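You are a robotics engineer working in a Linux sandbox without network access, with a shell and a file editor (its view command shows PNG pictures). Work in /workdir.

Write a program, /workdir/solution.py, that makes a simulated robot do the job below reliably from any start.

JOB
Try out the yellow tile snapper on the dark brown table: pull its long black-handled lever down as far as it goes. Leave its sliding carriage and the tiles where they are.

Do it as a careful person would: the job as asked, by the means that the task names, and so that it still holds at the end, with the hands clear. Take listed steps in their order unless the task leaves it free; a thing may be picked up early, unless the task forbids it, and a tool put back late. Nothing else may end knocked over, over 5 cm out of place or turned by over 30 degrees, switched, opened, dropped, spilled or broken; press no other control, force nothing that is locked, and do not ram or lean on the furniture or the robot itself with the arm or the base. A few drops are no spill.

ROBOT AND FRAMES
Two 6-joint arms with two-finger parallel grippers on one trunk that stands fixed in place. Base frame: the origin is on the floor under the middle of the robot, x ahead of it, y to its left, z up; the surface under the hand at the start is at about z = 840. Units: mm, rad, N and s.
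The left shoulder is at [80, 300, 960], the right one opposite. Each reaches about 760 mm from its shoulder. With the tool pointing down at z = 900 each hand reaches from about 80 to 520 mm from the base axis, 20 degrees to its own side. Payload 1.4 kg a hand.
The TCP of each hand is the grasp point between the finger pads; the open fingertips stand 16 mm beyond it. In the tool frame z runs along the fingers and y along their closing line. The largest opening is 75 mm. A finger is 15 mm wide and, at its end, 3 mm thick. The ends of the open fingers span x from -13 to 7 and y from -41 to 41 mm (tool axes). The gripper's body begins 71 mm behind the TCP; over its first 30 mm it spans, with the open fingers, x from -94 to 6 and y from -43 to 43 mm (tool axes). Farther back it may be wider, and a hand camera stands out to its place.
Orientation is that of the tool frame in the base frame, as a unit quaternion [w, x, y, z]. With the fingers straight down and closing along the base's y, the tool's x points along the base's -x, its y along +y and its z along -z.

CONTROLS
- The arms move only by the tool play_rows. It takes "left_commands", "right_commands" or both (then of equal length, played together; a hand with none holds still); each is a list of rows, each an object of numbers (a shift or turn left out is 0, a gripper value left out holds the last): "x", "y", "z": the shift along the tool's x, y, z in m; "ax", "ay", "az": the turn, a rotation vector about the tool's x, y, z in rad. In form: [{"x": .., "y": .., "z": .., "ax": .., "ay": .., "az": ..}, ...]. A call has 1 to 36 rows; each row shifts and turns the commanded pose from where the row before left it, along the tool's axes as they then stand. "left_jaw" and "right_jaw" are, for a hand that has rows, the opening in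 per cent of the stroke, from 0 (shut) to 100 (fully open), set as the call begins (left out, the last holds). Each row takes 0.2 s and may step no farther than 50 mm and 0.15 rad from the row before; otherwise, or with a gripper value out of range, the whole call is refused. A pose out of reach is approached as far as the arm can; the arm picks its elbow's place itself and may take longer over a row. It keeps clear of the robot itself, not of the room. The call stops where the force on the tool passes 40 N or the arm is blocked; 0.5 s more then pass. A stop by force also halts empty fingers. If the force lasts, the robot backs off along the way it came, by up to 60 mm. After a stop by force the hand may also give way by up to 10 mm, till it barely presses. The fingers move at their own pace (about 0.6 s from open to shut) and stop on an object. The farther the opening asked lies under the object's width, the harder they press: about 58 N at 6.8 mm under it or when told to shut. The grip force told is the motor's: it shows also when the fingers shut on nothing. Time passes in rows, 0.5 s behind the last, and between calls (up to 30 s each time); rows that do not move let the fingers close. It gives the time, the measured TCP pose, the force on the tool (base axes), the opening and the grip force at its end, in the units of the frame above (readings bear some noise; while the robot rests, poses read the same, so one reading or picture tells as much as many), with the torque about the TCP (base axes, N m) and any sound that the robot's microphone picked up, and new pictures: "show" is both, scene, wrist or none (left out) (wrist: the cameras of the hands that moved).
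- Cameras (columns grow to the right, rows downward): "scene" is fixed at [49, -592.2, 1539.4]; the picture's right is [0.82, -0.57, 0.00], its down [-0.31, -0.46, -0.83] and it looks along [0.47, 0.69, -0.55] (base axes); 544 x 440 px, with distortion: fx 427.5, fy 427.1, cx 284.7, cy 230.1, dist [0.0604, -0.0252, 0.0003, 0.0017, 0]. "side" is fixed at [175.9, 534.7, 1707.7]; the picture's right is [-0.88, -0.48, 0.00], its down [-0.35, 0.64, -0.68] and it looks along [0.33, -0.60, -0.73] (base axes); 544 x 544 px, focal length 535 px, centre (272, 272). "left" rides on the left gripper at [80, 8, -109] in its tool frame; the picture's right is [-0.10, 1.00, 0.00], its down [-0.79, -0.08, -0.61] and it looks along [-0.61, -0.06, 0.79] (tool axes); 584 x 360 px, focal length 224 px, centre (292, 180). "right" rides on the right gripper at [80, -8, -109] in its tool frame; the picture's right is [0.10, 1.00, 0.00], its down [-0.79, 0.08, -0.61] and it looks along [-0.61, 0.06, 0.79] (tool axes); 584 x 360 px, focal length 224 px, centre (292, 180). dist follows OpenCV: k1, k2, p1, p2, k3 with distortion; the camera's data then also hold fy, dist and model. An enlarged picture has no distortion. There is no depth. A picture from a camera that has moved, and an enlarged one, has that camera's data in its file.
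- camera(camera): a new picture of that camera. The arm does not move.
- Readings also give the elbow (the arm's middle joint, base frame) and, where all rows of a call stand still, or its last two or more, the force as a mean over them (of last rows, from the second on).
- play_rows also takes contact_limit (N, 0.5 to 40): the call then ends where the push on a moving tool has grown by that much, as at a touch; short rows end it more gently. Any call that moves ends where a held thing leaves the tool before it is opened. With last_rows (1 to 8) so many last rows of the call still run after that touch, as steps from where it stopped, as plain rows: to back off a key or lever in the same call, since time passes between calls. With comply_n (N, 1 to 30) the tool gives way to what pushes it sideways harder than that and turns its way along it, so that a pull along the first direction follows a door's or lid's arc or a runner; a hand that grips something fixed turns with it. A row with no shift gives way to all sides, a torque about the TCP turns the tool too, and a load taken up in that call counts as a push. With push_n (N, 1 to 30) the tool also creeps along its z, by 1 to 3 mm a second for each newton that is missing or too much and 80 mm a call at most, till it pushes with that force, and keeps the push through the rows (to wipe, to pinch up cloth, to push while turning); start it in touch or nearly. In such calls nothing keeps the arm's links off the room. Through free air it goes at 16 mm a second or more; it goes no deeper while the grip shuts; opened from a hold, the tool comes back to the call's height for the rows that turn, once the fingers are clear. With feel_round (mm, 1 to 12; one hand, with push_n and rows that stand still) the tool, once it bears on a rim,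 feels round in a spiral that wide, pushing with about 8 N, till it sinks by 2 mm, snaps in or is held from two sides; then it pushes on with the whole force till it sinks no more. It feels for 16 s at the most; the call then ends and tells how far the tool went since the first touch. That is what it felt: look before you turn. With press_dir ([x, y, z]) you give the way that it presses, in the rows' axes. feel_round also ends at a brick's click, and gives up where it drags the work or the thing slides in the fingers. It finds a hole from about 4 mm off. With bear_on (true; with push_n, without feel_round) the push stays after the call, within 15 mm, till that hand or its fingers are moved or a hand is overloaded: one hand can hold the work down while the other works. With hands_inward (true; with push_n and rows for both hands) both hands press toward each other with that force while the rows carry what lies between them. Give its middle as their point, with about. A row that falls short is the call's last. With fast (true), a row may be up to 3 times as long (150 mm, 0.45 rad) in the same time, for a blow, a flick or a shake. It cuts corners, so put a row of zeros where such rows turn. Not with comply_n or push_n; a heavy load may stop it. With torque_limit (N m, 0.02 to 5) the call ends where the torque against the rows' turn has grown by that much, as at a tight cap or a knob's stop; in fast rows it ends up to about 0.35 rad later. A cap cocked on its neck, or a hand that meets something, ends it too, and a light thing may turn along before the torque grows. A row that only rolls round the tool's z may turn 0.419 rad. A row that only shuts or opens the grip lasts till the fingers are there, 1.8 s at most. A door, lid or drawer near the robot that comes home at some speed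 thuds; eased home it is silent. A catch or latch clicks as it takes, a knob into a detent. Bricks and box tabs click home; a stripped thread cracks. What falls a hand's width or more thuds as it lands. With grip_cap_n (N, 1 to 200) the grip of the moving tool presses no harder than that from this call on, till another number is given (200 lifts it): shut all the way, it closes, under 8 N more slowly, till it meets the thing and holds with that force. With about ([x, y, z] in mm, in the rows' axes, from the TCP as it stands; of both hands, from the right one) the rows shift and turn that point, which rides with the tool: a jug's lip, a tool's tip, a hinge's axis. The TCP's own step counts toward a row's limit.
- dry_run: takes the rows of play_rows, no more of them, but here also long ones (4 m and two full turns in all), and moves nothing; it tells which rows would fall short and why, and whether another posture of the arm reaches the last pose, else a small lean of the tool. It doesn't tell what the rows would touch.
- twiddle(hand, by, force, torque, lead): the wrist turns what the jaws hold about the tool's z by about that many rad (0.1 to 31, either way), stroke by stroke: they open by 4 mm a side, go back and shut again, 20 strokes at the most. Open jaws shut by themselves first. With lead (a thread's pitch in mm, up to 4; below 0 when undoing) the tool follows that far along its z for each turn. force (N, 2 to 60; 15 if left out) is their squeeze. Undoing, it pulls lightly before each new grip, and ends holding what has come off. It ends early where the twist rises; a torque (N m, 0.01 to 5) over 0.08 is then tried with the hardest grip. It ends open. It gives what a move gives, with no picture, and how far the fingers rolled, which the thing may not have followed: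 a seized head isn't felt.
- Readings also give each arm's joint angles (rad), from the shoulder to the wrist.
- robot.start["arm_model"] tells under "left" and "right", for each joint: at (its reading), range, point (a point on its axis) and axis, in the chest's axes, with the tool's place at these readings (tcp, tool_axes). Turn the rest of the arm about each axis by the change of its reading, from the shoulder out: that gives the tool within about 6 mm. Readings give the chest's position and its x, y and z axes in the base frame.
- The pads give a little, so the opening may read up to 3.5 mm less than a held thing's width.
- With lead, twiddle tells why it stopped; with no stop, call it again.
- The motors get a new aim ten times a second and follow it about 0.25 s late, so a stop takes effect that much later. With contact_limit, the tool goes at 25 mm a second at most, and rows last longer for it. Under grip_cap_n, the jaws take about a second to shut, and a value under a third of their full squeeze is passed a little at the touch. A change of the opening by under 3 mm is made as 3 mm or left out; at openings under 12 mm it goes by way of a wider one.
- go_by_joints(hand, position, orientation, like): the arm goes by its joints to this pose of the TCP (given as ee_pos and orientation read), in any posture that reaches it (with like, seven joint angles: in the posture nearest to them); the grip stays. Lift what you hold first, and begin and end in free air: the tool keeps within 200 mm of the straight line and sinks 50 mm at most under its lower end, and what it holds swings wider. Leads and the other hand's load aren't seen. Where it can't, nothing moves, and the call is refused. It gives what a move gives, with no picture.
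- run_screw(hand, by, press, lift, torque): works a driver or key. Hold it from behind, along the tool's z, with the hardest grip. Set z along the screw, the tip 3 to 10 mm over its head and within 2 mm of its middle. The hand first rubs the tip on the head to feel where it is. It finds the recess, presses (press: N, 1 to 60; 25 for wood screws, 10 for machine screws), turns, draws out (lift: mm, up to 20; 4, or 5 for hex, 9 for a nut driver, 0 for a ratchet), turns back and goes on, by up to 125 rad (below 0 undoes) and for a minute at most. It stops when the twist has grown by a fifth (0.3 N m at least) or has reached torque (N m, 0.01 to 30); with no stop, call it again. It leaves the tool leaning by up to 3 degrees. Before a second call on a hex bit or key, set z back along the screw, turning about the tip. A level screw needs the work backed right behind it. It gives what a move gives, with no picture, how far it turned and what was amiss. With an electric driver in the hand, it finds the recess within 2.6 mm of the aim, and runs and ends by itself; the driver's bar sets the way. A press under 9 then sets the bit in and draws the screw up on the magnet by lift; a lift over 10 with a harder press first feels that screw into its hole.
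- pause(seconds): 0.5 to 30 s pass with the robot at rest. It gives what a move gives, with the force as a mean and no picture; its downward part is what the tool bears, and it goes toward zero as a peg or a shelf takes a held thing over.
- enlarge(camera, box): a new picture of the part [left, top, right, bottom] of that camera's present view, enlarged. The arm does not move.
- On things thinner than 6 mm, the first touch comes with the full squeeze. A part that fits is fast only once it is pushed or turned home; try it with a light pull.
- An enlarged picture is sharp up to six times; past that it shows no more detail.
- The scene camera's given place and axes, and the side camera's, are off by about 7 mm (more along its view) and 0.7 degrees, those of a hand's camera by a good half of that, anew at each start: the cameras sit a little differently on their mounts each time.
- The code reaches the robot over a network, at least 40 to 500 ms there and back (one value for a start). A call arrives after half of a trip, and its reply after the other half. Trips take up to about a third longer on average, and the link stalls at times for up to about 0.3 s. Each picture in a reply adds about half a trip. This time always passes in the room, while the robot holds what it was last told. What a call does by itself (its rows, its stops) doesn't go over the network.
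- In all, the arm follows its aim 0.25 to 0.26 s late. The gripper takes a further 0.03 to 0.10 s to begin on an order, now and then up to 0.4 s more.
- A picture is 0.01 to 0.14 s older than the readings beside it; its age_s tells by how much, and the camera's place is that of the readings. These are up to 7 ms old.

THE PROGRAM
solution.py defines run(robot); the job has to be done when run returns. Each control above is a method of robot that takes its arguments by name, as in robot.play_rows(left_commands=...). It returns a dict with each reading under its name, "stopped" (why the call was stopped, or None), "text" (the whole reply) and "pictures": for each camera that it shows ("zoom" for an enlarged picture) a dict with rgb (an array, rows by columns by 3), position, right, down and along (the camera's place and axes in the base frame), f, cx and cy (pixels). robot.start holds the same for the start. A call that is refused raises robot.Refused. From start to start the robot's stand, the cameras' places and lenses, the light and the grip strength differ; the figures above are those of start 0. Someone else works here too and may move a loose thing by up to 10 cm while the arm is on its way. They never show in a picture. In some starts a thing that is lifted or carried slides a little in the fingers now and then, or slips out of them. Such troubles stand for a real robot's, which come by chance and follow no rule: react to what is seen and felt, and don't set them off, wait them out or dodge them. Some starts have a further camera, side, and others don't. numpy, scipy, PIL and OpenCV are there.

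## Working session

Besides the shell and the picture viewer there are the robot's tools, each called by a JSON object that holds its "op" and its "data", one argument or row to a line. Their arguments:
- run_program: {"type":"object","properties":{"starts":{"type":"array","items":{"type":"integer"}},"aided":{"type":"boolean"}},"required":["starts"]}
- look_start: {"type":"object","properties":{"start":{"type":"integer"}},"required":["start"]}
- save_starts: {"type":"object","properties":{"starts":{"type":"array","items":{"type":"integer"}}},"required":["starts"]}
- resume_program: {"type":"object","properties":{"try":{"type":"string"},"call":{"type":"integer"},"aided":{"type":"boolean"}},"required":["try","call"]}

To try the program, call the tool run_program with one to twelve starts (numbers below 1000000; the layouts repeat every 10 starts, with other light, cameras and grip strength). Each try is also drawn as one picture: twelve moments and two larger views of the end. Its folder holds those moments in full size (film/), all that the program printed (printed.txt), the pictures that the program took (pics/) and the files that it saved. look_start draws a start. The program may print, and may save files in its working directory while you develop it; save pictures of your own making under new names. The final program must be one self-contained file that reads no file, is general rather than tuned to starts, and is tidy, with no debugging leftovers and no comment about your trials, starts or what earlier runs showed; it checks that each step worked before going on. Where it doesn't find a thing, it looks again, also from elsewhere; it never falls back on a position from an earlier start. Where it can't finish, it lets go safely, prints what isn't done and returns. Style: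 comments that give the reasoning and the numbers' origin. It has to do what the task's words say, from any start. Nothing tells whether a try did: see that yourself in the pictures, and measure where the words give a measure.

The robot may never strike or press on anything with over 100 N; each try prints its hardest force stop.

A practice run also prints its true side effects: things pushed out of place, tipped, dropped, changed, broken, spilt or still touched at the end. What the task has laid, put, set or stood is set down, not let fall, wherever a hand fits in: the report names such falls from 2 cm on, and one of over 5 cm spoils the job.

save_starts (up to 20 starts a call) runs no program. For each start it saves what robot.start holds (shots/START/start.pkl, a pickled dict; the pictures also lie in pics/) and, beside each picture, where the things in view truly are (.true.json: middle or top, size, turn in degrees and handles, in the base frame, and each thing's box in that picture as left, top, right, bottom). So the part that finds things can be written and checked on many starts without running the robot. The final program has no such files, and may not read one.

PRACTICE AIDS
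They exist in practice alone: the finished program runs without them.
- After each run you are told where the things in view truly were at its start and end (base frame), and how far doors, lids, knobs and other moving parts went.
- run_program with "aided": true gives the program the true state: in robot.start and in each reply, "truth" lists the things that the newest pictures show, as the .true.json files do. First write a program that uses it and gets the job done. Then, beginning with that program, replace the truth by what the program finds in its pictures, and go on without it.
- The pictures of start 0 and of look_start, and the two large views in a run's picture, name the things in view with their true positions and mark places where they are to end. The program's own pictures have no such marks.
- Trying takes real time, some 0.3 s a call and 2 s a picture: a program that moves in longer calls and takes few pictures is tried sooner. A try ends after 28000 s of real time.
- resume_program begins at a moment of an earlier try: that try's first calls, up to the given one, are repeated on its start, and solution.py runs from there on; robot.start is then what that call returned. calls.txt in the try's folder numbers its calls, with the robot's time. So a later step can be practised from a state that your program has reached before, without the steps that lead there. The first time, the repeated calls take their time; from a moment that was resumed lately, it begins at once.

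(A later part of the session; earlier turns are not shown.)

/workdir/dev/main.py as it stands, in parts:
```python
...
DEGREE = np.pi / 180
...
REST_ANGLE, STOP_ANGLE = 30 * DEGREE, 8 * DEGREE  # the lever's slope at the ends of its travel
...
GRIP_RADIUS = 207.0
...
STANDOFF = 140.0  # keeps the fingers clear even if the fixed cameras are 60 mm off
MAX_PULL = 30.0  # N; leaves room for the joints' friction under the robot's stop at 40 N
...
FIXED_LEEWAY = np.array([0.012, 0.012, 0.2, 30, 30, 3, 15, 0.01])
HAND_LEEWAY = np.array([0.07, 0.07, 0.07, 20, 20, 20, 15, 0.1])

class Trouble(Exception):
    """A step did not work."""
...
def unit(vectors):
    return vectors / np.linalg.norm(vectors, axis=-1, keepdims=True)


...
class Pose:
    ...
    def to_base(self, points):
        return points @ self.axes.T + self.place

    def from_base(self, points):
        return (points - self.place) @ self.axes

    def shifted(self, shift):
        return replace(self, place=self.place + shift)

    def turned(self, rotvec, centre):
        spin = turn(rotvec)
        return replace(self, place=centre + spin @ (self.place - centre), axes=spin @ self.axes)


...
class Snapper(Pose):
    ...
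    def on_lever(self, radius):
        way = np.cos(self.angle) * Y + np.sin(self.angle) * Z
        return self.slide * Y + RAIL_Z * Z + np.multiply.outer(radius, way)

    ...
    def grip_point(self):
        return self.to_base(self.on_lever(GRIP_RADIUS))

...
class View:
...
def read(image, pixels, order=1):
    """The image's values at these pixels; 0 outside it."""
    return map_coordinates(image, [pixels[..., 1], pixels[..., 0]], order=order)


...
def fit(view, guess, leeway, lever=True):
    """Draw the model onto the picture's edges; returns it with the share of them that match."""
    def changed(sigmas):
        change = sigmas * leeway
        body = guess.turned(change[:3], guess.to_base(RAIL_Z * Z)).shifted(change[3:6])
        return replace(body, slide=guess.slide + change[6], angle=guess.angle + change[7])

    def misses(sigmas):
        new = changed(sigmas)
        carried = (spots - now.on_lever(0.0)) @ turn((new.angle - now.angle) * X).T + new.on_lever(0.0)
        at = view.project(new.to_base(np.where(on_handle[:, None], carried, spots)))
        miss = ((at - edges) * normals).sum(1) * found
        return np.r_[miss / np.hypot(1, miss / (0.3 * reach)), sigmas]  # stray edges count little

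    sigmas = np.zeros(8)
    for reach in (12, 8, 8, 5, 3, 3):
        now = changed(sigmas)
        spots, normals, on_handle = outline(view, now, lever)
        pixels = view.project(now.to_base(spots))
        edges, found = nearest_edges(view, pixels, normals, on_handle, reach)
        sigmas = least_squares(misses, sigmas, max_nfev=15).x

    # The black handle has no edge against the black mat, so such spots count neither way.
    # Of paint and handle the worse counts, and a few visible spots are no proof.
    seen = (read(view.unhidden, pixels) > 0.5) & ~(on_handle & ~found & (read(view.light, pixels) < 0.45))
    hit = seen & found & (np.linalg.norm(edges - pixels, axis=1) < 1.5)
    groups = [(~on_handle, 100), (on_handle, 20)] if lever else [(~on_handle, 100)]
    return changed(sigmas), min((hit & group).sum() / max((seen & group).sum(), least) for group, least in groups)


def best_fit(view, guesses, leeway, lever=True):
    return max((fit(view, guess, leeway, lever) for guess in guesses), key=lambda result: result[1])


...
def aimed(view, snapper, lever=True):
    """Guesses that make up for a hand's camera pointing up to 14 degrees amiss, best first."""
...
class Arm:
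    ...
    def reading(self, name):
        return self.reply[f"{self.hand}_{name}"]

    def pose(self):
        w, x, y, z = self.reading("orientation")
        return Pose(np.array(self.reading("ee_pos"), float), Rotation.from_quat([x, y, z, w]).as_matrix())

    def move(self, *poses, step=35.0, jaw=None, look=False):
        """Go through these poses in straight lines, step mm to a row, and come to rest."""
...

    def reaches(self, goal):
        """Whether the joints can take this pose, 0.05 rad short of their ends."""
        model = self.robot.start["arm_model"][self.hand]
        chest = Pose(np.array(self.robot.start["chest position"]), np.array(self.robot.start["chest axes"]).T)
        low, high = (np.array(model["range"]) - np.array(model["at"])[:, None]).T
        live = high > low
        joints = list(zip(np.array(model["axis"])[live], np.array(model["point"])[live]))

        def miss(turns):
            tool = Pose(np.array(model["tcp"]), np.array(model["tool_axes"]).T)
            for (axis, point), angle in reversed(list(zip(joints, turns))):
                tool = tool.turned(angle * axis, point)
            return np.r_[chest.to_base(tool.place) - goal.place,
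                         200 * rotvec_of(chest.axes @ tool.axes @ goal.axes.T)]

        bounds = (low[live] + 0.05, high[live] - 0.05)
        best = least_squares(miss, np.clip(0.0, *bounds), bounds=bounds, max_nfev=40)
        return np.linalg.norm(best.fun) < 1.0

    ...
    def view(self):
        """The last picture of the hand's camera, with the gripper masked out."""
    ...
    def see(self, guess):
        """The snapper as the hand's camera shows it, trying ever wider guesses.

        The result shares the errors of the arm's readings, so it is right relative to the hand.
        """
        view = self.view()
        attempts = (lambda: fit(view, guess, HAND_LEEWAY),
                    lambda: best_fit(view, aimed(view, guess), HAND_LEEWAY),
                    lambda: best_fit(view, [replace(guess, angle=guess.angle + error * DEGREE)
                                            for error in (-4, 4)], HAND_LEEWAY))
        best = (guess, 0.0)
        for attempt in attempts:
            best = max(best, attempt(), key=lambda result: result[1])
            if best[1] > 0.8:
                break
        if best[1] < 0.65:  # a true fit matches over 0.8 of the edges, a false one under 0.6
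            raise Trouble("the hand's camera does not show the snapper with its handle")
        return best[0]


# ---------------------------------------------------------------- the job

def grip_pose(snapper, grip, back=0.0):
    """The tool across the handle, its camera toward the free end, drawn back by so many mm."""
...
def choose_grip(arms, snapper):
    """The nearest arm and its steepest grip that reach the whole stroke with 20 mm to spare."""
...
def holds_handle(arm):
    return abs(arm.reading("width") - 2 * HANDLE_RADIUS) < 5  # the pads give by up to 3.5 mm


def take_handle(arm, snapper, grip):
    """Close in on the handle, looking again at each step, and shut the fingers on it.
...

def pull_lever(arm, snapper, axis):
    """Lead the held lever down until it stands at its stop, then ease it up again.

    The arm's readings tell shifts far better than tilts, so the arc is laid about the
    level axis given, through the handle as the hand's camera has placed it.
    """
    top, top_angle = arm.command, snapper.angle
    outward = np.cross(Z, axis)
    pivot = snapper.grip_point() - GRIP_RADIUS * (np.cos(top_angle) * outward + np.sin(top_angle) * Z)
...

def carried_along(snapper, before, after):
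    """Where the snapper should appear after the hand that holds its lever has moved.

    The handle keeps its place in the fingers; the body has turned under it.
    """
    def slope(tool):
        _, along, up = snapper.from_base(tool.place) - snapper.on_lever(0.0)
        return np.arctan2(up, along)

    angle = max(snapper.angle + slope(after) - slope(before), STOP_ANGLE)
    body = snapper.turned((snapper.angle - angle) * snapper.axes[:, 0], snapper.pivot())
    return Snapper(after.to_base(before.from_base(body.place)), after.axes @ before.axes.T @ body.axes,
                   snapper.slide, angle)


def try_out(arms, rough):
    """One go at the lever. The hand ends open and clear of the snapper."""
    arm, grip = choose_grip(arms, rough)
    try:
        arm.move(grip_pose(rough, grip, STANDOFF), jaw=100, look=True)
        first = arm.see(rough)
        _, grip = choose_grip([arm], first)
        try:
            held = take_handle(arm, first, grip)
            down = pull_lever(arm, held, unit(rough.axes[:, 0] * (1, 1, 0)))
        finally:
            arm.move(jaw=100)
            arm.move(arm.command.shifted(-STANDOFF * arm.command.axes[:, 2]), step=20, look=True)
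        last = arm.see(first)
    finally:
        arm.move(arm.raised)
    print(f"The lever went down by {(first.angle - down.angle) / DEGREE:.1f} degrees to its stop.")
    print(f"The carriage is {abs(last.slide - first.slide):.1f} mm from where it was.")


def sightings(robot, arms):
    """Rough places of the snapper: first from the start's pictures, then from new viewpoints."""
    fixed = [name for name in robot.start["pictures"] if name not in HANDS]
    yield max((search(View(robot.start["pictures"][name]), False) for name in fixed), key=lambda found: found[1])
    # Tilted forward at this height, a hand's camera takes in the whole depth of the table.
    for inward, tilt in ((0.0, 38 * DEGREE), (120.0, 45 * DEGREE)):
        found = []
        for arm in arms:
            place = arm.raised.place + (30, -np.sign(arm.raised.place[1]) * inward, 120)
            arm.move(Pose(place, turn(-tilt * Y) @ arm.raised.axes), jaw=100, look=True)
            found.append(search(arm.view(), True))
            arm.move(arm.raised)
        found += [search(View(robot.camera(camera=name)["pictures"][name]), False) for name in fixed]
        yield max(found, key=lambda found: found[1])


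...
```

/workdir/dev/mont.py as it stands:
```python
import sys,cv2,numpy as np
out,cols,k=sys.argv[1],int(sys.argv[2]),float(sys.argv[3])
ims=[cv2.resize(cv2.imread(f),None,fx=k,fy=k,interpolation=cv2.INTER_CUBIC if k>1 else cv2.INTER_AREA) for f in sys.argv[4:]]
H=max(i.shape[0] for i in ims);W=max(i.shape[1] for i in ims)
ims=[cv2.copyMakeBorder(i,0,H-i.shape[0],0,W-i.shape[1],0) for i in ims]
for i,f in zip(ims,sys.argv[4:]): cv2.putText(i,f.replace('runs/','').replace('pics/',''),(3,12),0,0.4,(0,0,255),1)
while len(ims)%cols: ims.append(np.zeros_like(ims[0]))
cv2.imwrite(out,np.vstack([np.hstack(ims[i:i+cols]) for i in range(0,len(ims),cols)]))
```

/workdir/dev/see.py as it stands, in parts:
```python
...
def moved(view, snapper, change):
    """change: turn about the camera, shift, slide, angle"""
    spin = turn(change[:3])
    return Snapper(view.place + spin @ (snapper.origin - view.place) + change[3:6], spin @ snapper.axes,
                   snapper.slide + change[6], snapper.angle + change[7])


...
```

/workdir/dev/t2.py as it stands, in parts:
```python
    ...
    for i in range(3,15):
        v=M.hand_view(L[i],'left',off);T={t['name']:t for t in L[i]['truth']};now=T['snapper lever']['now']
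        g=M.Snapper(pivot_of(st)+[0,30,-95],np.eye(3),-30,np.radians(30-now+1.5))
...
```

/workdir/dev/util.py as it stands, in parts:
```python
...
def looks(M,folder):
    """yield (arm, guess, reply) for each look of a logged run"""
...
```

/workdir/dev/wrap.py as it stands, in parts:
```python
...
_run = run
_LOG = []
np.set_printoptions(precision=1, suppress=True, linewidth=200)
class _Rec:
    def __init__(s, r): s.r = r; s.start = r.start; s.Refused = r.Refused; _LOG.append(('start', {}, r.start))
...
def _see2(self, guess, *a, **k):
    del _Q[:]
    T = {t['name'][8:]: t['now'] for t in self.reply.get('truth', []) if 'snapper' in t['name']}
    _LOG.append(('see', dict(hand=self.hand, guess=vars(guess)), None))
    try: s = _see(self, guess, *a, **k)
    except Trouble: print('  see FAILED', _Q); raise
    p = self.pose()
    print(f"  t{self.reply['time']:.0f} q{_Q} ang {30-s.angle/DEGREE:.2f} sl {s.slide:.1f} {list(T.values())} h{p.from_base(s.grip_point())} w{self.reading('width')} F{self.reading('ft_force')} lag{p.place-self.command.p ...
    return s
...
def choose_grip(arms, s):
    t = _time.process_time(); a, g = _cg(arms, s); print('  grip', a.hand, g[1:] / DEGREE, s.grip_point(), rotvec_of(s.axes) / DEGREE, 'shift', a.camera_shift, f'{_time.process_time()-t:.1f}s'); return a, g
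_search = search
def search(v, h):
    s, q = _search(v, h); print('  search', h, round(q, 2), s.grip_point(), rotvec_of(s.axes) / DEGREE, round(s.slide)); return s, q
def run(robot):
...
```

View /workdir/dev/c2.jpg

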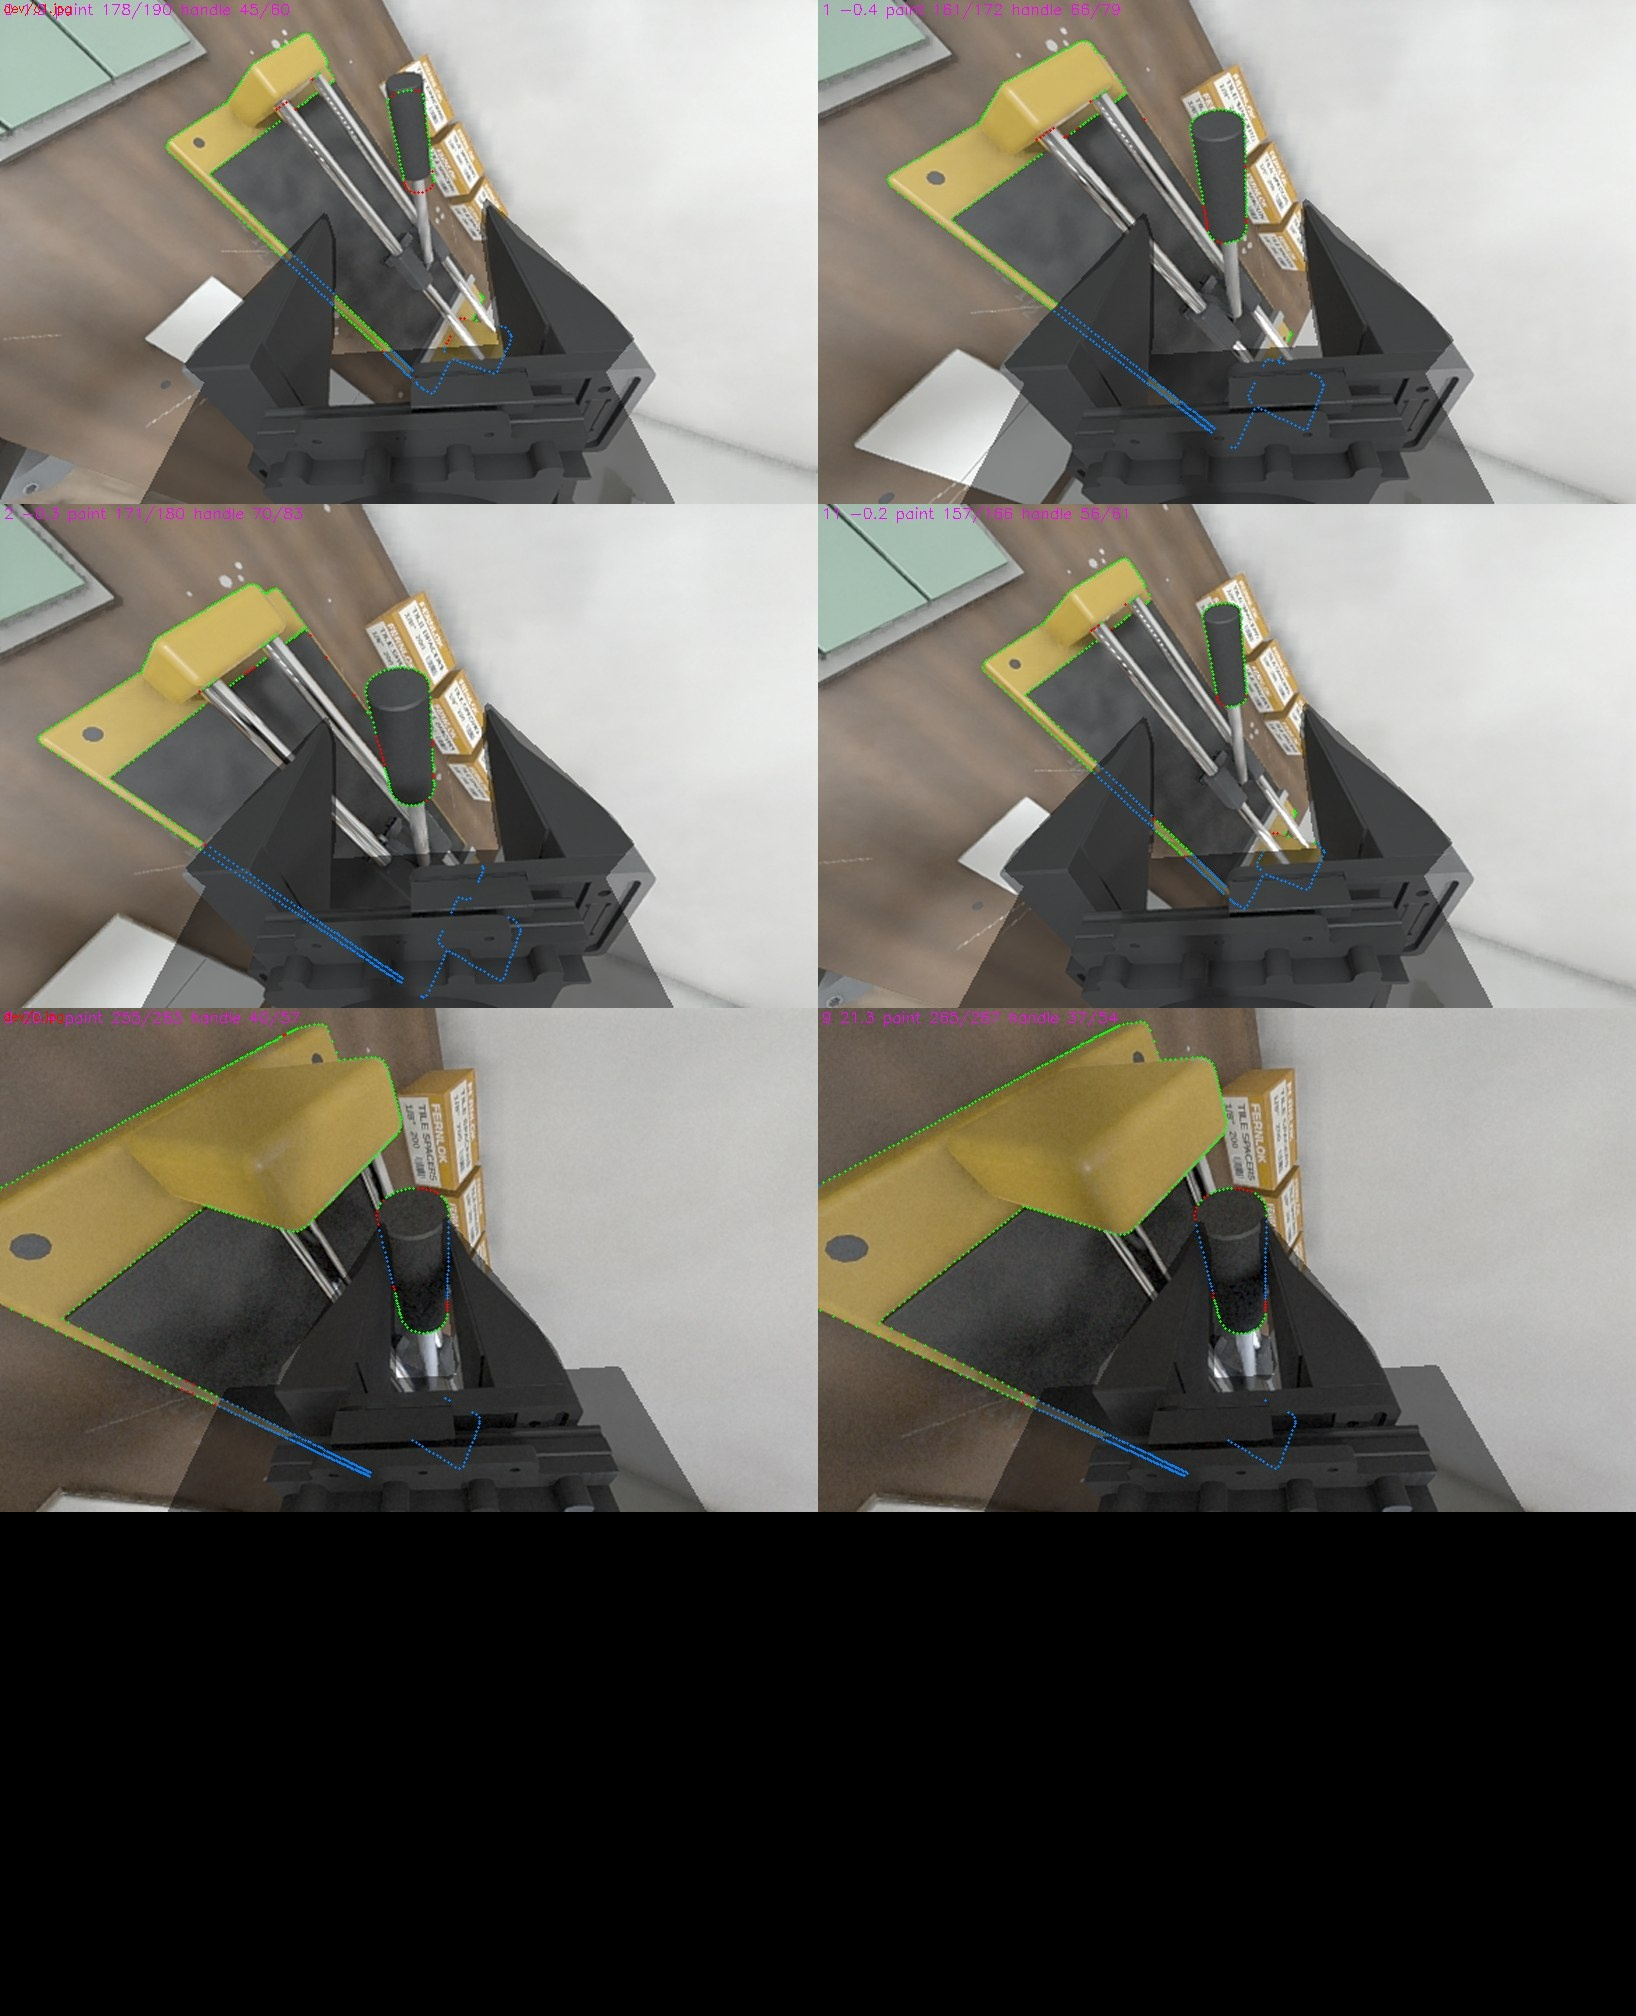

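```bash
cd /workdir && cat > dev/bench.py <<'EOF'
import sys,time,importlib,os; sys.path.insert(0,'dev')
os.environ['OMP_NUM_THREADS']='1'
from util import *
from dataclasses import replace
cv2.setNumThreads(1)
M=importlib.import_module(sys.argv[1])
rng=np.random.default_rng(0)
rows=[]; t0=time.time()
f0=M.fit; Q=[]
def f(*a,**k):
    o=f0(*a,**k); Q.append(o); return o
M.fit=f
for folder in sys.argv[2:]:
    for i,(a,g,r) in enumerate(looks(M,folder)):
        T=[t['now'] for t in r['truth'] if t['name']=='snapper lever']
        if not T: continue
        ang=(30-T[0])*M.DEGREE
        a.view()
        held=r[a.hand+'_width']<40
        for rep in range(2):
            gg=g
            if rep:
                eye=a.view().camera.place
                gg=g.turned(rng.normal(0,0.02 if held else 0.03,3),g.grip_point() if held else a.pose().to_base(np.array([0,0,-200.]))).shifted(rng.normal(0,1.5 if held else 5,3))
                gg=replace(gg,slide=-31+rng.normal(0,1 if held else 3),angle=gg.angle+rng.normal(0,0.01 if held else 0.005))
            del Q[:]
            try: s=a.see(gg); ok=1
            except M.Trouble: s=max(Q,key=lambda q:q[1])[0]; ok=0
            q=[x[1] for x in Q if x[0] is s]; q=q[0] if q else -1
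            e=(s.slide+31,(s.angle-ang)/M.DEGREE)
            bad=abs(e[0])>3 or abs(e[1])>0.9
            rows.append((ok,bad,q,*e,held))
            if bad or not ok: print(folder,i,rep,'ok' if ok else 'REJ','held' if held else '',round(q,2),np.round(e,1),[round(float(x[1]),2) for x in Q])
R=np.array(rows)
g=(R[:,1]==0)
print(len(R),'wrong accepted',int((R[:,0]*R[:,1]).sum()),'rejected',int((R[:,0]==0).sum()),'true q pct',np.percentile(R[g,2],[0,1,5,50]),'held ang err',np.percentile(R[g&(R[:,5]>0),4],[0,5,50,95,100]),'t',round(time.time()-t0))
EOF
python - <<'EOF'
s=open('/workdir/dev/main.py').read()
s=s.replace('''        return np.r_[miss / np.hypot(1, miss / (0.3 * reach)), sigmas]  # stray edges count little
''','''        return np.r_[miss / np.hypot(1, miss / (0.3 * reach)), sigmas * stiffness]  # stray edges count little
''')
s=s.replace('''    for reach in (12, 8, 8, 5, 3, 3):
        now = changed(sigmas)
''','''    for reach in (12, 12, 8, 8, 5, 3, 3):
        stiffness = np.r_[np.ones(6), np.full(2, 100 if reach > 8 else 1)]
        now = changed(sigmas)
''')
open('/workdir/dev/mb.py','w').write(s)
EOF
(python dev/bench.py main runs/007_start* runs/006_start1 > /tmp/a.txt &  python dev/bench.py mb runs/007_start* runs/006_start1 > /tmp/b.txt; wait); cat /tmp/a.txt; echo; cat /tmp/b.txt
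```

```text
runs/007_start13 0 0 ok  0.83 [-14.7  -1.9] [0.83]
runs/007_start13 0 1 ok  0.83 [-14.6  -1.9] [0.83]
runs/006_start1 3 1 REJ  0.52 [-0.9 -5.6] [0.01, 0.42, 0.52, 0.09, 0.14]
runs/006_start1 14 0 ok  0.87 [-3.3 -1. ] [0.87]
runs/006_start1 14 1 ok  0.87 [-3.3 -1. ] [0.87]
316 wrong accepted 4 rejected 1 true q pct [0.78 0.79 0.84 0.92] held ang err [-0.26  0.02  0.16  0.24  0.41] t 91

runs/007_start13 0 1 ok  0.83 [-14.7  -1.9] [0.83]
runs/007_start13 11 0 ok  0.72 [-17.8  -2.2] [0.7, 0.7, 0.72, 0.48, 0.72]
runs/006_start1 14 0 ok  0.87 [-3.3 -1. ] [0.87]
runs/006_start1 14 1 ok  0.87 [-3.3 -1. ] [0.87]
316 wrong accepted 4 rejected 0 true q pct [0.78 0.79 0.84 0.92] held ang err [-0.26  0.02  0.16  0.24  0.41] t 91
```

```bash
cd /workdir && python - <<'EOF'
s=open('/workdir/dev/main.py').read()
old=s[s.index("        view = self.view()\n        attempts"):s.index("# ---------------------------------------------------------------- the job")]
new='''        view = self.view()
        snapper, match = fit(view, guess, HAND_LEEWAY)
        if match < 0.9:  # the camera may point amiss
            snapper, match = best_fit(view, [snapper, *aimed(view, guess)], HAND_LEEWAY)
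        if match < 0.9:  # a rail or the rim of the handle's cap may have passed for its outline
            levers = [replace(snapper, slide=guess.slide + shift, angle=guess.angle + slope * DEGREE)
                      for shift, slope in ((0, 0), (8, 0), (0, -3), (0, 3))]
            snapper, match = best_fit(view, [snapper, *levers], HAND_LEEWAY)
        if match < 0.7:  # shadows and blur cost a true fit up to a quarter of its edges
            raise Trouble("the hand's camera does not show the snapper with its handle")
        return snapper


'''
open('/workdir/dev/mb.py','w').write(s.replace(old,new))
t=s.replace(old,new)
t=t.replace('''sigmas]  # stray''','''sigmas * stiffness]  # stray''').replace('''    for reach in (12, 8, 8, 5, 3, 3):
        now = changed(sigmas)
''','''    for reach in (12, 12, 8, 8, 5, 3, 3):
        stiffness = np.r_[np.ones(6), np.full(2, 100 if reach > 8 else 1)]
        now = changed(sigmas)
''')
open('/workdir/dev/mc.py','w').write(t)
b=open('dev/bench.py').read()
b=b.replace("range(2):","range(3):").replace("0.02 if held else 0.03,3)","rep*(0.02 if held else 0.03),3)").replace("rng.normal(0,1.5 if held else 5,3)","rng.normal(0,1.5 if held else 5,3)*rep")
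open('dev/bench.py','w').write(b)
EOF
(python dev/bench.py mb runs/007_start* runs/006_start1 > /tmp/a.txt &  python dev/bench.py mc runs/007_start* runs/006_start1 > /tmp/b.txt; wait); cat /tmp/a.txt; echo; cat /tmp/b.txt
```

```text
runs/007_start9 0 2 ok  0.95 [ -0.5 -29.7] [0.17, 0.95, 0.33, 0.33]
runs/006_start1 14 0 ok  0.87 [-3.3 -1. ] [0.87, 0.87, 0.87, 0.87, 0.87, 0.87, 0.87, 0.87, 0.87]
runs/006_start1 14 1 ok  0.87 [-3.3 -1. ] [0.87, 0.87, 0.87, 0.87, 0.87, 0.87, 0.87, 0.87, 0.87]
runs/006_start1 14 2 ok  0.87 [-3.3 -1. ] [0.6, 0.87, 0.87, 0.87, 0.87, 0.87, 0.87, 0.87, 0.87]
474 wrong accepted 4 rejected 0 true q pct [0.78 0.79 0.84 0.92] held ang err [-0.26  0.02  0.16  0.24  0.41] t 315

runs/006_start1 14 0 ok  0.87 [-3.2 -1. ] [0.87, 0.87, 0.87, 0.87, 0.87, 0.87, 0.87, 0.87, 0.87]
runs/006_start1 14 1 ok  0.87 [-3.3 -1. ] [0.87, 0.87, 0.87, 0.87, 0.87, 0.87, 0.87, 0.87, 0.87]
runs/006_start1 14 2 ok  0.87 [-3.2 -1. ] [0.61, 0.87, 0.87, 0.87, 0.87, 0.87, 0.87, 0.87, 0.87]
474 wrong accepted 3 rejected 0 true q pct [0.78 0.79 0.84 0.92] held ang err [-0.26  0.02  0.16  0.24  0.4 ] t 319
```

```bash
cd /workdir && python - <<'EOF'
s=open('/workdir/dev/mc.py').read()
s=s.replace('''        return np.r_[miss / np.hypot(1, miss / (0.3 * reach)), sigmas * stiffness]  # stray edges count little
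''','''        miss /= np.hypot(1, miss / (0.3 * reach))  # stray edges count little
        return np.r_[miss, sigmas[:6], sigmas[6:] * (100 if reach > 8 else 1)]  # the body settles first
''').replace('''        stiffness = np.r_[np.ones(6), np.full(2, 100 if reach > 8 else 1)]
''','').replace("least_squares(misses, sigmas, max_nfev=15)","least_squares(misses, sigmas, bounds=(-3, 3), max_nfev=15)")
s=s.replace("HAND_LEEWAY = np.array([0.07, 0.07, 0.07, 20, 20, 20, 15, 0.1])","HAND_LEEWAY = np.array([0.07, 0.07, 0.07, 20, 20, 20, 15, 0.03])")
open('/workdir/dev/main.py','w').write(s)
EOF
cat dev/t3.py; (python dev/bench.py main runs/007_start* runs/006_start1 > /tmp/a.txt &  python dev/t3.py 60 > /tmp/b.txt; wait); cat /tmp/a.txt; echo; tail -30 /tmp/b.txt
```

```text
from util import *
import main as M,time
from multiprocessing import Pool
cv2.setNumThreads(1)
def one(a):
    st,c=a
    S=pickle.load(open(f'shots/{st}/start.pkl','rb'))
    if c not in S['pictures']: return None
    t=time.time();v=M.View(S['pictures'][c])
    s,q=M.search(v,False)
    g=M.Snapper(pivot_of(st)+[0,30,-95],np.eye(3),-30)
    return st,c,round(q,2),s.grip_point()-g.grip_point(),np.degrees(M.rotvec_of(s.axes)),round(s.slide,1),time.time()-t
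R=[r for r in Pool(2).map(one,[(i,c) for i in range(int(sys.argv[1])) for c in ('scene','side')]) if r]
bad=[r for r in R if np.linalg.norm(r[3])>35 or abs(r[4][2])>3]
good=[r for r in R if not any(r is b for b in bad)]
print(len(R),'bad',len(bad),'time',np.mean([r[6] for r in R]))
for r in bad: print('BAD',*r[:6])
for r in sorted(good,key=lambda r:r[2])[:10]: print('low',*r[:6])
E=np.array([np.r_[r[3],r[4],r[5]] for r in good]);print(E.mean(0),E.std(0),np.abs(E).max(0));print(np.percentile([r[2] for r in good],[0,5,25,50],axis=0))
474 wrong accepted 0 rejected 0 true q pct [0.78 0.79 0.84 0.92] held ang err [-0.26 -0.05  0.16  0.24  0.41] t 327

120 bad 1 time 1.5014118293921153
BAD 34 scene 0.74 [ -7.89 -44.88  -2.77] [-1.02  0.16 -1.45] -33.3
low 26 side 0.37 [ -0.02 -12.86   2.2 ] [-0.54  0.48 -0.09] -31.9
low 56 side 0.38 [ 9.6   5.99 -0.74] [-0.04  0.51  0.59] -31.7
low 4 side 0.39 [ 6.4  -1.63  0.79] [-0.12  0.21 -0.27] -32.0
low 43 scene 0.41 [-2.06 11.14 -2.22] [0.68 0.12 0.22] -31.0
low 29 side 0.42 [ 1.97 -2.69 -1.65] [-0.34  0.33  0.02] -34.1
low 1 scene 0.45 [11.92  7.25 -1.44] [ 0.33 -0.2   0.17] -33.1
low 37 side 0.48 [ 6.7  -6.02 -3.76] [0.16 0.4  0.09] -31.6
low 29 scene 0.5 [ 6.64 11.58  0.81] [ 0.77 -0.07 -0.29] -30.9
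low 46 side 0.51 [-3.54 -2.68 -3.18] [0.05 0.28 0.05] -31.6
low 52 side 0.51 [ 4.15 -4.97 -1.5 ] [-0.12  1.04 -0.1 ] -32.7
[  0.51  -1.69  -3.19  -0.04   0.23  -0.07 -31.23] [8.48 7.35 5.4  0.39 0.35 0.35 1.02] [26.29 22.22 15.45  1.02  1.04  0.95 34.1 ]
[0.37 0.48 0.64 0.74]
```

```bash
cd /workdir && python - <<'EOF'
s=open('/workdir/dev/main.py').read()
old=s[s.index("def pull_lever"):s.index("def sightings")]
new='''def carried_along(snapper, before, after):
    """Where the snapper should appear after the hand that holds its lever has moved.

    The handle keeps its place in the fingers; the body has turned under it.
    """
    def slope(tool):
        _, along, up = snapper.from_base(tool.place) - snapper.on_lever(0.0)
        return np.arctan2(up, along)

    angle = np.clip(snapper.angle + slope(after) - slope(before), STOP_ANGLE, REST_ANGLE)
    body = snapper.turned((snapper.angle - angle) * snapper.axes[:, 0], snapper.pivot())
    return Snapper(after.to_base(before.from_base(body.place)), after.axes @ before.axes.T @ body.axes,
                   snapper.slide, angle)


def pull_lever(arm, held, axis):
    """Lead the held lever down until it stands at its stop, then ease it up again.

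    The arm's readings tell shifts far better than tilts, so the arc is laid about the
    level axis given, through the handle as the hand's camera has placed it.
    """
    top, outward = arm.command, np.cross(Z, axis)
    pivot = held.grip_point() - GRIP_RADIUS * (np.cos(held.angle) * outward + np.sin(held.angle) * Z)

    def on_arc(angle, lead=0.0):
        """The command for this slope of the lever, lead mm ahead along the arc's tangent."""
        tangent = np.sin(angle) * outward - np.cos(angle) * Z
        return top.turned((angle - held.angle) * axis, pivot).shifted(lead * tangent - dragged * outward)

    snapper, asked, dragged = held, held.angle, 0.0
    try:
        for _ in range(20):
            # The soft arm presses with about 0.4 N for each mm that its command is ahead,
            # so the command goes on by at least 3 degrees (11 mm, 4 N) whatever the lever does.
            step = np.clip(0.7 * (snapper.angle - STOP_ANGLE), 3 * DEGREE, 8 * DEGREE)
            asked -= step
            aim = max(snapper.angle - step, STOP_ANGLE)
            tool, before = arm.pose(), snapper
            arm.move(on_arc(aim, GRIP_RADIUS * (aim - asked)), step=5, look=True)
            if not holds_handle(arm):
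                raise Trouble("the handle slipped out of the fingers")
            snapper = arm.see(carried_along(before, tool, arm.pose()))
            # The fit is good to 0.4 degrees and 1.5 mm.
            if snapper.angle < STOP_ANGLE + 0.6 * DEGREE and before.angle - snapper.angle < 0.3 * DEGREE:
                return snapper
            if abs(snapper.slide - held.slide) > 2:
                dragged += snapper.slide - held.slide  # the arc shifts the other way
            if np.linalg.norm(arm.reading("ft_force")) > MAX_PULL:
                break
        raise Trouble(f"the lever sticks {(snapper.angle - STOP_ANGLE) / DEGREE:.1f} degrees short of its stop")
    finally:
        arm.move(*map(on_arc, np.linspace(snapper.angle, held.angle, 8)), step=6)


def report(arm, held, down):
    """Tell how far the lever went and, from a last look, whether the carriage stayed."""
    print(f"The lever went down by {(held.angle - down.angle) / DEGREE:.1f} degrees, to its stop.")
    try:
        shift = abs(arm.see(held).slide - held.slide)
        print("The carriage stayed in its place." if shift < 3 else f"Amiss: the carriage moved by {shift:.0f} mm.")
    except Trouble as trouble:
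        print(f"The carriage could not be checked at the end: {trouble}.")


def try_out(arm, grip, rough):
    """One go at the lever. Whatever happens, the hand opens and backs out along its fingers."""
    arm.move(grip_pose(rough, grip, STANDOFF), jaw=100, look=True)
    snapper = arm.see(rough)
    _, grip = choose_grip([arm], snapper)
    try:
        held = take_handle(arm, snapper, grip)
        down = pull_lever(arm, held, unit(rough.axes[:, 0] * (1, 1, 0)))
        arm.move(jaw=100, look=True)
        report(arm, held, down)
    finally:
        arm.back_out()


'''
s=s.replace(old,new)
old=s[s.index("    def reaches(self"):s.index("    def reaches(self")+10]
s=s.replace('''    def reaches(self, goal):''','''    def back_out(self):
        """Let go and draw back along the fingers."""
        if self.reading("width") < 70:
            self.move(jaw=100)
        self.move(self.command.shifted(-STANDOFF * self.command.axes[:, 2]), step=20)

    def reaches(self, goal):''')
open('/workdir/dev/main.py','w').write(s)
EOF
sed -n '/^def sightings/,$p' dev/main.py; cat runs/007_start3/calls.txt | cut -c1-200
```

```text
def sightings(robot, arms):
    """Rough places of the snapper: first from the start's pictures, then from new viewpoints."""
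    fixed = [name for name in robot.start["pictures"] if name not in HANDS]
    yield max((search(View(robot.start["pictures"][name]), False) for name in fixed), key=lambda found: found[1])
    # Tilted forward at this height, a hand's camera takes in the whole depth of the table.
    for inward, tilt in ((0.0, 38 * DEGREE), (120.0, 45 * DEGREE)):
        found = []
        for arm in arms:
            place = arm.raised.place + (30, -np.sign(arm.raised.place[1]) * inward, 120)
            arm.move(Pose(place, turn(-tilt * Y) @ arm.raised.axes), jaw=100, look=True)
            found.append(search(arm.view(), True))
            arm.move(arm.raised)
        found += [search(View(robot.camera(camera=name)["pictures"][name]), False) for name in fixed]
        yield max(found, key=lambda found: found[1])


def run(robot):
    arms = [Arm(robot, hand) for hand in HANDS]
    problem = "the snapper was not found"
    try:
        for rough, match in sightings(robot, arms):
            if match < 0.4:  # an arm may hide up to half of it
                continue
            try:
                return try_out(arms, rough)
            except Trouble as trouble:
                problem = trouble
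                print(f"Looking again, since {trouble}.")
    except Trouble as trouble:
        problem = trouble
    print(f"Not done: the lever was not pulled down to its stop; {problem}.")
1 8.7 s play_rows
2 11.5 s play_rows
3 13.5 s play_rows
4 15.3 s play_rows
5 17.7 s play_rows
6 20.3 s play_rows
7 22.9 s play_rows
8 25.3 s play_rows
9 27.4 s play_rows
10 30.7 s play_rows
11 33.8 s play_rows
12 35.8 s play_rows
13 41.6 s play_rows
14 44.1 s play_rows
15 46.8 s play_rows
16 51.8 s play_rows
```

```bash
cd /workdir && python - <<'EOF'
s=open('/workdir/dev/main.py').read()
old=s[s.index("    def back_out(self):"):s.index("    def reaches(self")]
new='''    def withdraw(self, *poses):
        """Let go and go back through these poses. A stop halts the fingers too, so try twice."""
        for _ in range(2):
            try:
                if self.reading("width") < 70:
                    self.move(jaw=100)
                return self.move(*poses, step=25)
            except Trouble as trouble:
                print(f"The hand is not clear yet: {trouble}.")

'''
s=s.replace(old,new)
old=s[s.index("def try_out"):s.index("def sightings")]
new='''def try_out(arms, rough):
    """One go at the lever. Whatever happens, the hand lets go and leaves the way it came."""
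    arm, grip = choose_grip(arms, rough)
    way_back = [arm.raised]
    try:
        arm.move(grip_pose(rough, grip, STANDOFF), jaw=100, look=True)
        snapper = arm.see(rough)
        _, grip = choose_grip([arm], snapper)
        way_back.insert(0, grip_pose(snapper, grip, STANDOFF))
        held = take_handle(arm, snapper, grip)
        down = pull_lever(arm, held, unit(rough.axes[:, 0] * (1, 1, 0)))
        arm.move(jaw=100, look=True)
        report(arm, held, down)
    finally:
        arm.withdraw(*way_back)


'''
s=s.replace(old,new)
s=s.replace("if match < 0.7:  # shadows and blur cost a true fit up to a quarter of its edges","if match < 0.6:  # shadows and blur cost a true fit up to a third of its edges")
s=s.replace("if match < 0.4:  # an arm may hide up to half of it","if match < 0.35:  # an arm may hide more than half of it")
open('/workdir/dev/main.py','w').write(s)

w=open('dev/wrap.py').read()
w=w.replace("_LOG = []","_LOG = []\n_DBG = open('dbg.txt', 'w')\ndef _p(*a): print(*a, file=_DBG, flush=True)")
w=w.replace('''print(f"  t{self''','''_p(f"  t{self''').replace("print('  grip'","_p('  grip'").replace("print('  search'","_p('  search'")
open('dev/wrap.py','w').write(w)
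EOF
cat > dev/provokeA.py <<'EOF'

# provoke: the fixed cameras show nothing
_search2 = search
def search(v, h):
    s, q = _search2(v, h)
    return s, (q if h else 0.0)
EOF
cat dev/main.py dev/wrap.py dev/provokeA.py > solution.py; python -c "import solution"
```

```text
(no output)
```

{"op": "run_program", "data": {
  "starts": [20,21,22],
  "aided": true
}}

```text
start 20: the program ran to its end; ended at 60 s after 19 calls; force stops 0; side effects: none; picture: runs/008_start20/film.png
truly, at the start (base frame, mm): snapper lever middle [618.0, -12.0, 995.0], turned to -0.0 degrees (shut 0.0, open 22.0); marked tile middle [418.0, -220.0, 844.0], turned -90.0 degrees; tiled sample board middle [488.0, 350.0, 850.0], turned -90.0 degrees; marked tile middle [418.0, -50.0, 844.0], turned -90.0 degrees; snapper carriage middle [618.0, -110.0, 935.0], slid to 0.0 (shut 0.0, open 150.0); rinse pail middle [768.0, 350.0, 886.0], turned -90.0 degrees; mixing pail middle [428.0, 720.0, 906.0], turned -90.0 degrees; water beaker middle [758.0, 530.0, 916.0], turned -90.0 degrees; tile spacer box middle [828.0, -210.0, 866.0], turned -85.0 degrees; grout powder tub middle [658.0, 670.0, 891.0], turned -90.0 degrees
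truly, at the end (base frame, mm): snapper lever middle [618.0, -12.0, 995.0], turned to -0.0 degrees (shut 0.0, open 22.0); marked tile middle [418.0, -220.0, 844.0], turned -90.0 degrees; tiled sample board middle [488.0, 350.0, 850.0], turned -90.0 degrees; marked tile middle [418.0, -50.0, 844.0], turned -90.0 degrees; snapper carriage middle [618.0, -110.0, 935.0], slid to 0.0 (shut 0.0, open 150.0); rinse pail middle [768.0, 350.0, 886.0], turned -90.0 degrees; mixing pail middle [428.0, 720.0, 906.0], turned -90.0 degrees; water beaker middle [758.0, 530.0, 916.0], turned -90.0 degrees
truly, parts that move: snapper lever turns from 0 (shut) to 22 (open) degrees: -0 at the start, -0 to 22 on the way, -0 at the end; snapper carriage slides from 0 (shut) to 150 (open) mm: 0 at the start, 0 to 0 on the way, 0 at the end
The lever went down by 22.2 degrees, to its stop.
The carriage stayed in its place.

start 21: the program ran to its end; ended at 69 s after 22 calls; force stops 0; side effects: none; picture: runs/008_start21/film.png
truly, at the start (base frame, mm): snapper lever middle [668.0, -12.0, 995.0], turned to -0.0 degrees (shut 0.0, open 22.0); marked tile middle [468.0, -220.0, 844.0], turned -90.0 degrees; tiled sample board middle [538.0, 350.0, 850.0], turned -90.0 degrees; marked tile middle [468.0, -50.0, 844.0], turned -90.0 degrees; snapper carriage middle [668.0, -110.0, 935.0], slid to 0.0 (shut 0.0, open 150.0); mixing pail middle [478.0, 720.0, 906.0], turned -90.0 degrees; rinse pail middle [818.0, 350.0, 886.0], turned -90.0 degrees
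truly, at the end (base frame, mm): snapper lever middle [668.0, -13.0, 995.0], turned to -0.0 degrees (shut 0.0, open 22.0); marked tile middle [468.0, -220.0, 844.0], turned -90.0 degrees; tiled sample board middle [538.0, 350.0, 850.0], turned -90.0 degrees; marked tile middle [468.0, -50.0, 844.0], turned -90.0 degrees; snapper carriage middle [668.0, -110.0, 935.0], slid to 0.2 (shut 0.0, open 150.0); mixing pail middle [478.0, 720.0, 906.0], turned -90.0 degrees; rinse pail middle [818.0, 350.0, 886.0], turned -90.0 degrees
truly, parts that move: snapper lever turns from 0 (shut) to 22 (open) degrees: -0 at the start, -0 to 22 on the way, -0 at the end; snapper carriage slides from 0 (shut) to 150 (open) mm: 0 at the start, 0 to 0.2 on the way, 0.2 at the end
The lever went down by 22.0 degrees, to its stop.
The carriage stayed in its place.

start 22: the program ran to its end; ended at 60 s after 19 calls; force stops 0; side effects: none; picture: runs/008_start22/film.png
truly, at the start (base frame, mm): snapper lever middle [668.0, 38.0, 995.0], turned to -0.0 degrees (shut 0.0, open 22.0); marked tile middle [468.0, -170.0, 844.0], turned -90.0 degrees; tiled sample board middle [538.0, 400.0, 850.0], turned -90.0 degrees; marked tile middle [468.0, 0.0, 844.0], turned -90.0 degrees; snapper carriage middle [668.0, -60.0, 935.0], slid to 0.0 (shut 0.0, open 150.0); rinse pail middle [818.0, 400.0, 886.0], turned -90.0 degrees
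truly, at the end (base frame, mm): snapper lever middle [668.0, 37.0, 995.0], turned to -0.0 degrees (shut 0.0, open 22.0); marked tile middle [468.0, -170.0, 844.0], turned -90.0 degrees; tiled sample board middle [538.0, 400.0, 850.0], turned -90.0 degrees; marked tile middle [468.0, 0.0, 844.0], turned -90.0 degrees; snapper carriage middle [668.0, -60.0, 935.0], slid to 0.2 (shut 0.0, open 150.0); rinse pail middle [818.0, 400.0, 886.0], turned -90.0 degrees
truly, parts that move: snapper lever turns from 0 (shut) to 22 (open) degrees: -0 at the start, -0 to 22 on the way, -0 at the end; snapper carriage slides from 0 (shut) to 150 (open) mm: 0 at the start, 0 to 0.2 on the way, 0.2 at the end
The lever went down by 22.1 degrees, to its stop.
The carriage stayed in its place.
```

```bash
cd /workdir && for s in 20 21 22; do echo == $s; head -8 runs/008_start$s/dbg.txt | cut -c1-190; tail -2 runs/008_start$s/dbg.txt | cut -c1-190; done; ls runs/008_start21/pics; python dev/mont.py dev/c.jpg 3 0.9 $(for s in 20 21 22; do ls runs/008_start$s/pics/*left.png | sed -n 2p; done; for s in 20 21 22; do ls runs/008_start$s/pics/*right.png | tail -1; done)
```

```text
== 20
  search False 0.64 [ 622.3   39.3 1031.4] [-0.4 -0.5 -0.4] -31
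  search False 0.66 [ 610.1   48.1 1033. ] [-0.   0.   0.6] -31
  search True 0.95 [ 618.    44.9 1020. ] [ 1.7  2.1 -0.9] -32
  search True 0.98 [ 623.9   49.1 1023.9] [-3.6 -0.4  0.3] -29
  search False 0.55 [ 621.7   38.1 1032.7] [-0.4 -0.4 -0.4] -32
  search False 0.62 [ 610.1   48.3 1032.7] [-0.4  0.   0.6] -33
  grip left [33. 15.] [ 623.9   49.1 1023.9] [-3.6 -0.4  0.3] shift [-2. -3.  5.] 0.0s
  t26 q[0.99] ang -0.31 sl -30.5 [-0.0, 0.0] h[  2.7  11.  134. ] w75.0 F[3.1, -3.0, 2.1] lag[ 1.9 -0.6 -5. ][0.5 0.2 0.4] tilt[ 2.1  0.6 -0.6]
  t47 q[0.92] ang 21.89 sl -31.1 [22.0, 0.0] h[-1.  -0.8  4.7] w27.6 F[-0.3, -2.2, 6.3] lag[-0.7 -3.2 19. ][-0.  -1.3  0.5] tilt[ 1.9  0.9 -0.3]
  t54 q[0.92] ang -0.42 sl -29.7 [-0.0, 0.0] h[-2.3 -0.6  3.5] w75.0 F[-4.9, 4.0, -1.4] lag[-1.1 -0.9  4.2][-0.4 -0.3 -0.6] tilt[ 2.1  0.7 -0.5]
== 21
  search False 0.85 [ 660.6   43.6 1031.9] [-0.   0.6 -0.6] -31
  search False 0.62 [ 675.1   47.3 1043.7] [ 0.2  0.1 -0.5] -30
  search True 0.98 [ 663.9   47.6 1014. ] [ 1.   3.7 -0.6] -33
  search True 0.95 [ 679.2   53.5 1067.2] [ 3.4 -0.5 -1. ] -29
  search False 0.85 [ 660.5   44.1 1032.3] [-0.   0.6 -0.7] -31
  search False 0.59 [ 675.2   47.3 1043.5] [ 0.2  0.1 -0.4] -30
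  grip left [30. 15.] [ 663.9   47.6 1014. ] [ 1.   3.7 -0.6] shift [ 0. -3.  1.] 0.1s
  t26 q[0.98] ang -0.25 sl -30.7 [-0.0, 0.0] h[ 10.3  20.5 140.3] w75.2 F[2.5, -2.8, 1.2] lag[ 0.7  1.5 -6.2][0.3 0.4 0.9] tilt[ 2.3  2.  -0.4]
  t54 q[0.96] ang 21.84 sl -31.4 [22.0, 0.2] h[ 0.1 -0.   5.2] w27.2 F[-17.2, 3.8, 11.8] lag[-1.4 -7.9 56.3][ 0.1 -4.5  0.7] tilt[ 1.9  2.7 -0.1]
  t62 q[0.93] ang -0.36 sl -30.0 [-0.0, 0.2] h[-1.1 -0.6  2.9] w75.2 F[-0.8, 0.4, -0.4] lag[-0.5  0.6  3.1][-0.2 -0.1 -0.3] tilt[ 2.1  1.9 -0.1]
== 22
  search False 0.76 [ 649.7  103.5 1033.4] [0.6 0.4 0.1] -31
  search False 0.77 [ 670.4  100.8 1035.7] [ 0.  -0.1 -0.3] -31
  search True 0.99 [ 681.8  109.1 1051.2] [ 0.4 -1.3  2.8] -31
  search True 0.98 [ 684.8  100.8 1042.1] [ 1.9  2.3 -1.5] -29
  search False 0.64 [ 648.4  104.5 1034.8] [0.8 0.3 0.3] -29
  search False 0.59 [ 669.4   99.4 1036.6] [-0.  -0.3 -0.3] -32
  grip left [33. 15.] [ 681.8  109.1 1051.2] [ 0.4 -1.3  2.8] shift [-4. -1.  3.] 0.0s
  t26 q[0.86, 0.86, 0.86, 0.86, 0.86, 0.86, 0.86, 0.86, 0.86] ang -0.23 sl -29.8 [-0.0, 0.0] h[-15.1   1.7 124.4] w75.0 F[4.9, -3.6, 2.8] lag[ 2.8  0.9 -5.3][0.6 0.6 0.5] tilt[-2.7 -3.1  2.1
  t47 q[0.96] ang 21.87 sl -31.2 [22.0, 0.1] h[-0.3 -0.9  5.4] w27.6 F[-2.3, -0.7, 7.2] lag[-0.3 -2.8 22. ][ 0.7 -1.4  0.4] tilt[-2.6 -2.   2.3]
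  t54 q[0.9] ang -0.40 sl -29.7 [-0.0, 0.2] h[-0.3 -4.   3.3] w75.0 F[2.6, -1.4, 2.2] lag[-0.6 -0.9  4.8][-0.5 -0.3  0.1] tilt[-2.5 -3.   2.3]
000_left.json
000_left.png
000_right.json
000_right.png
000_scene.json
000_scene.png
000_side.json
000_side.png
001_left.json
001_left.png
004_right.json
004_right.png
007_scene.json
007_scene.png
008_side.json
008_side.png
009_left.json
009_left.png
011_left.json
011_left.png
012_left.json
012_left.png
013_left.json
013_left.png
015_left.json
015_left.png
016_left.json
016_left.png
017_left.json
017_left.png
019_left.json
019_left.png
020_left.json
020_left.png
022_left.json
022_left.png
023_left.json
023_left.png
024_left.json
024_left.png
026_left.json
026_left.png
029_left.json
029_left.png
```

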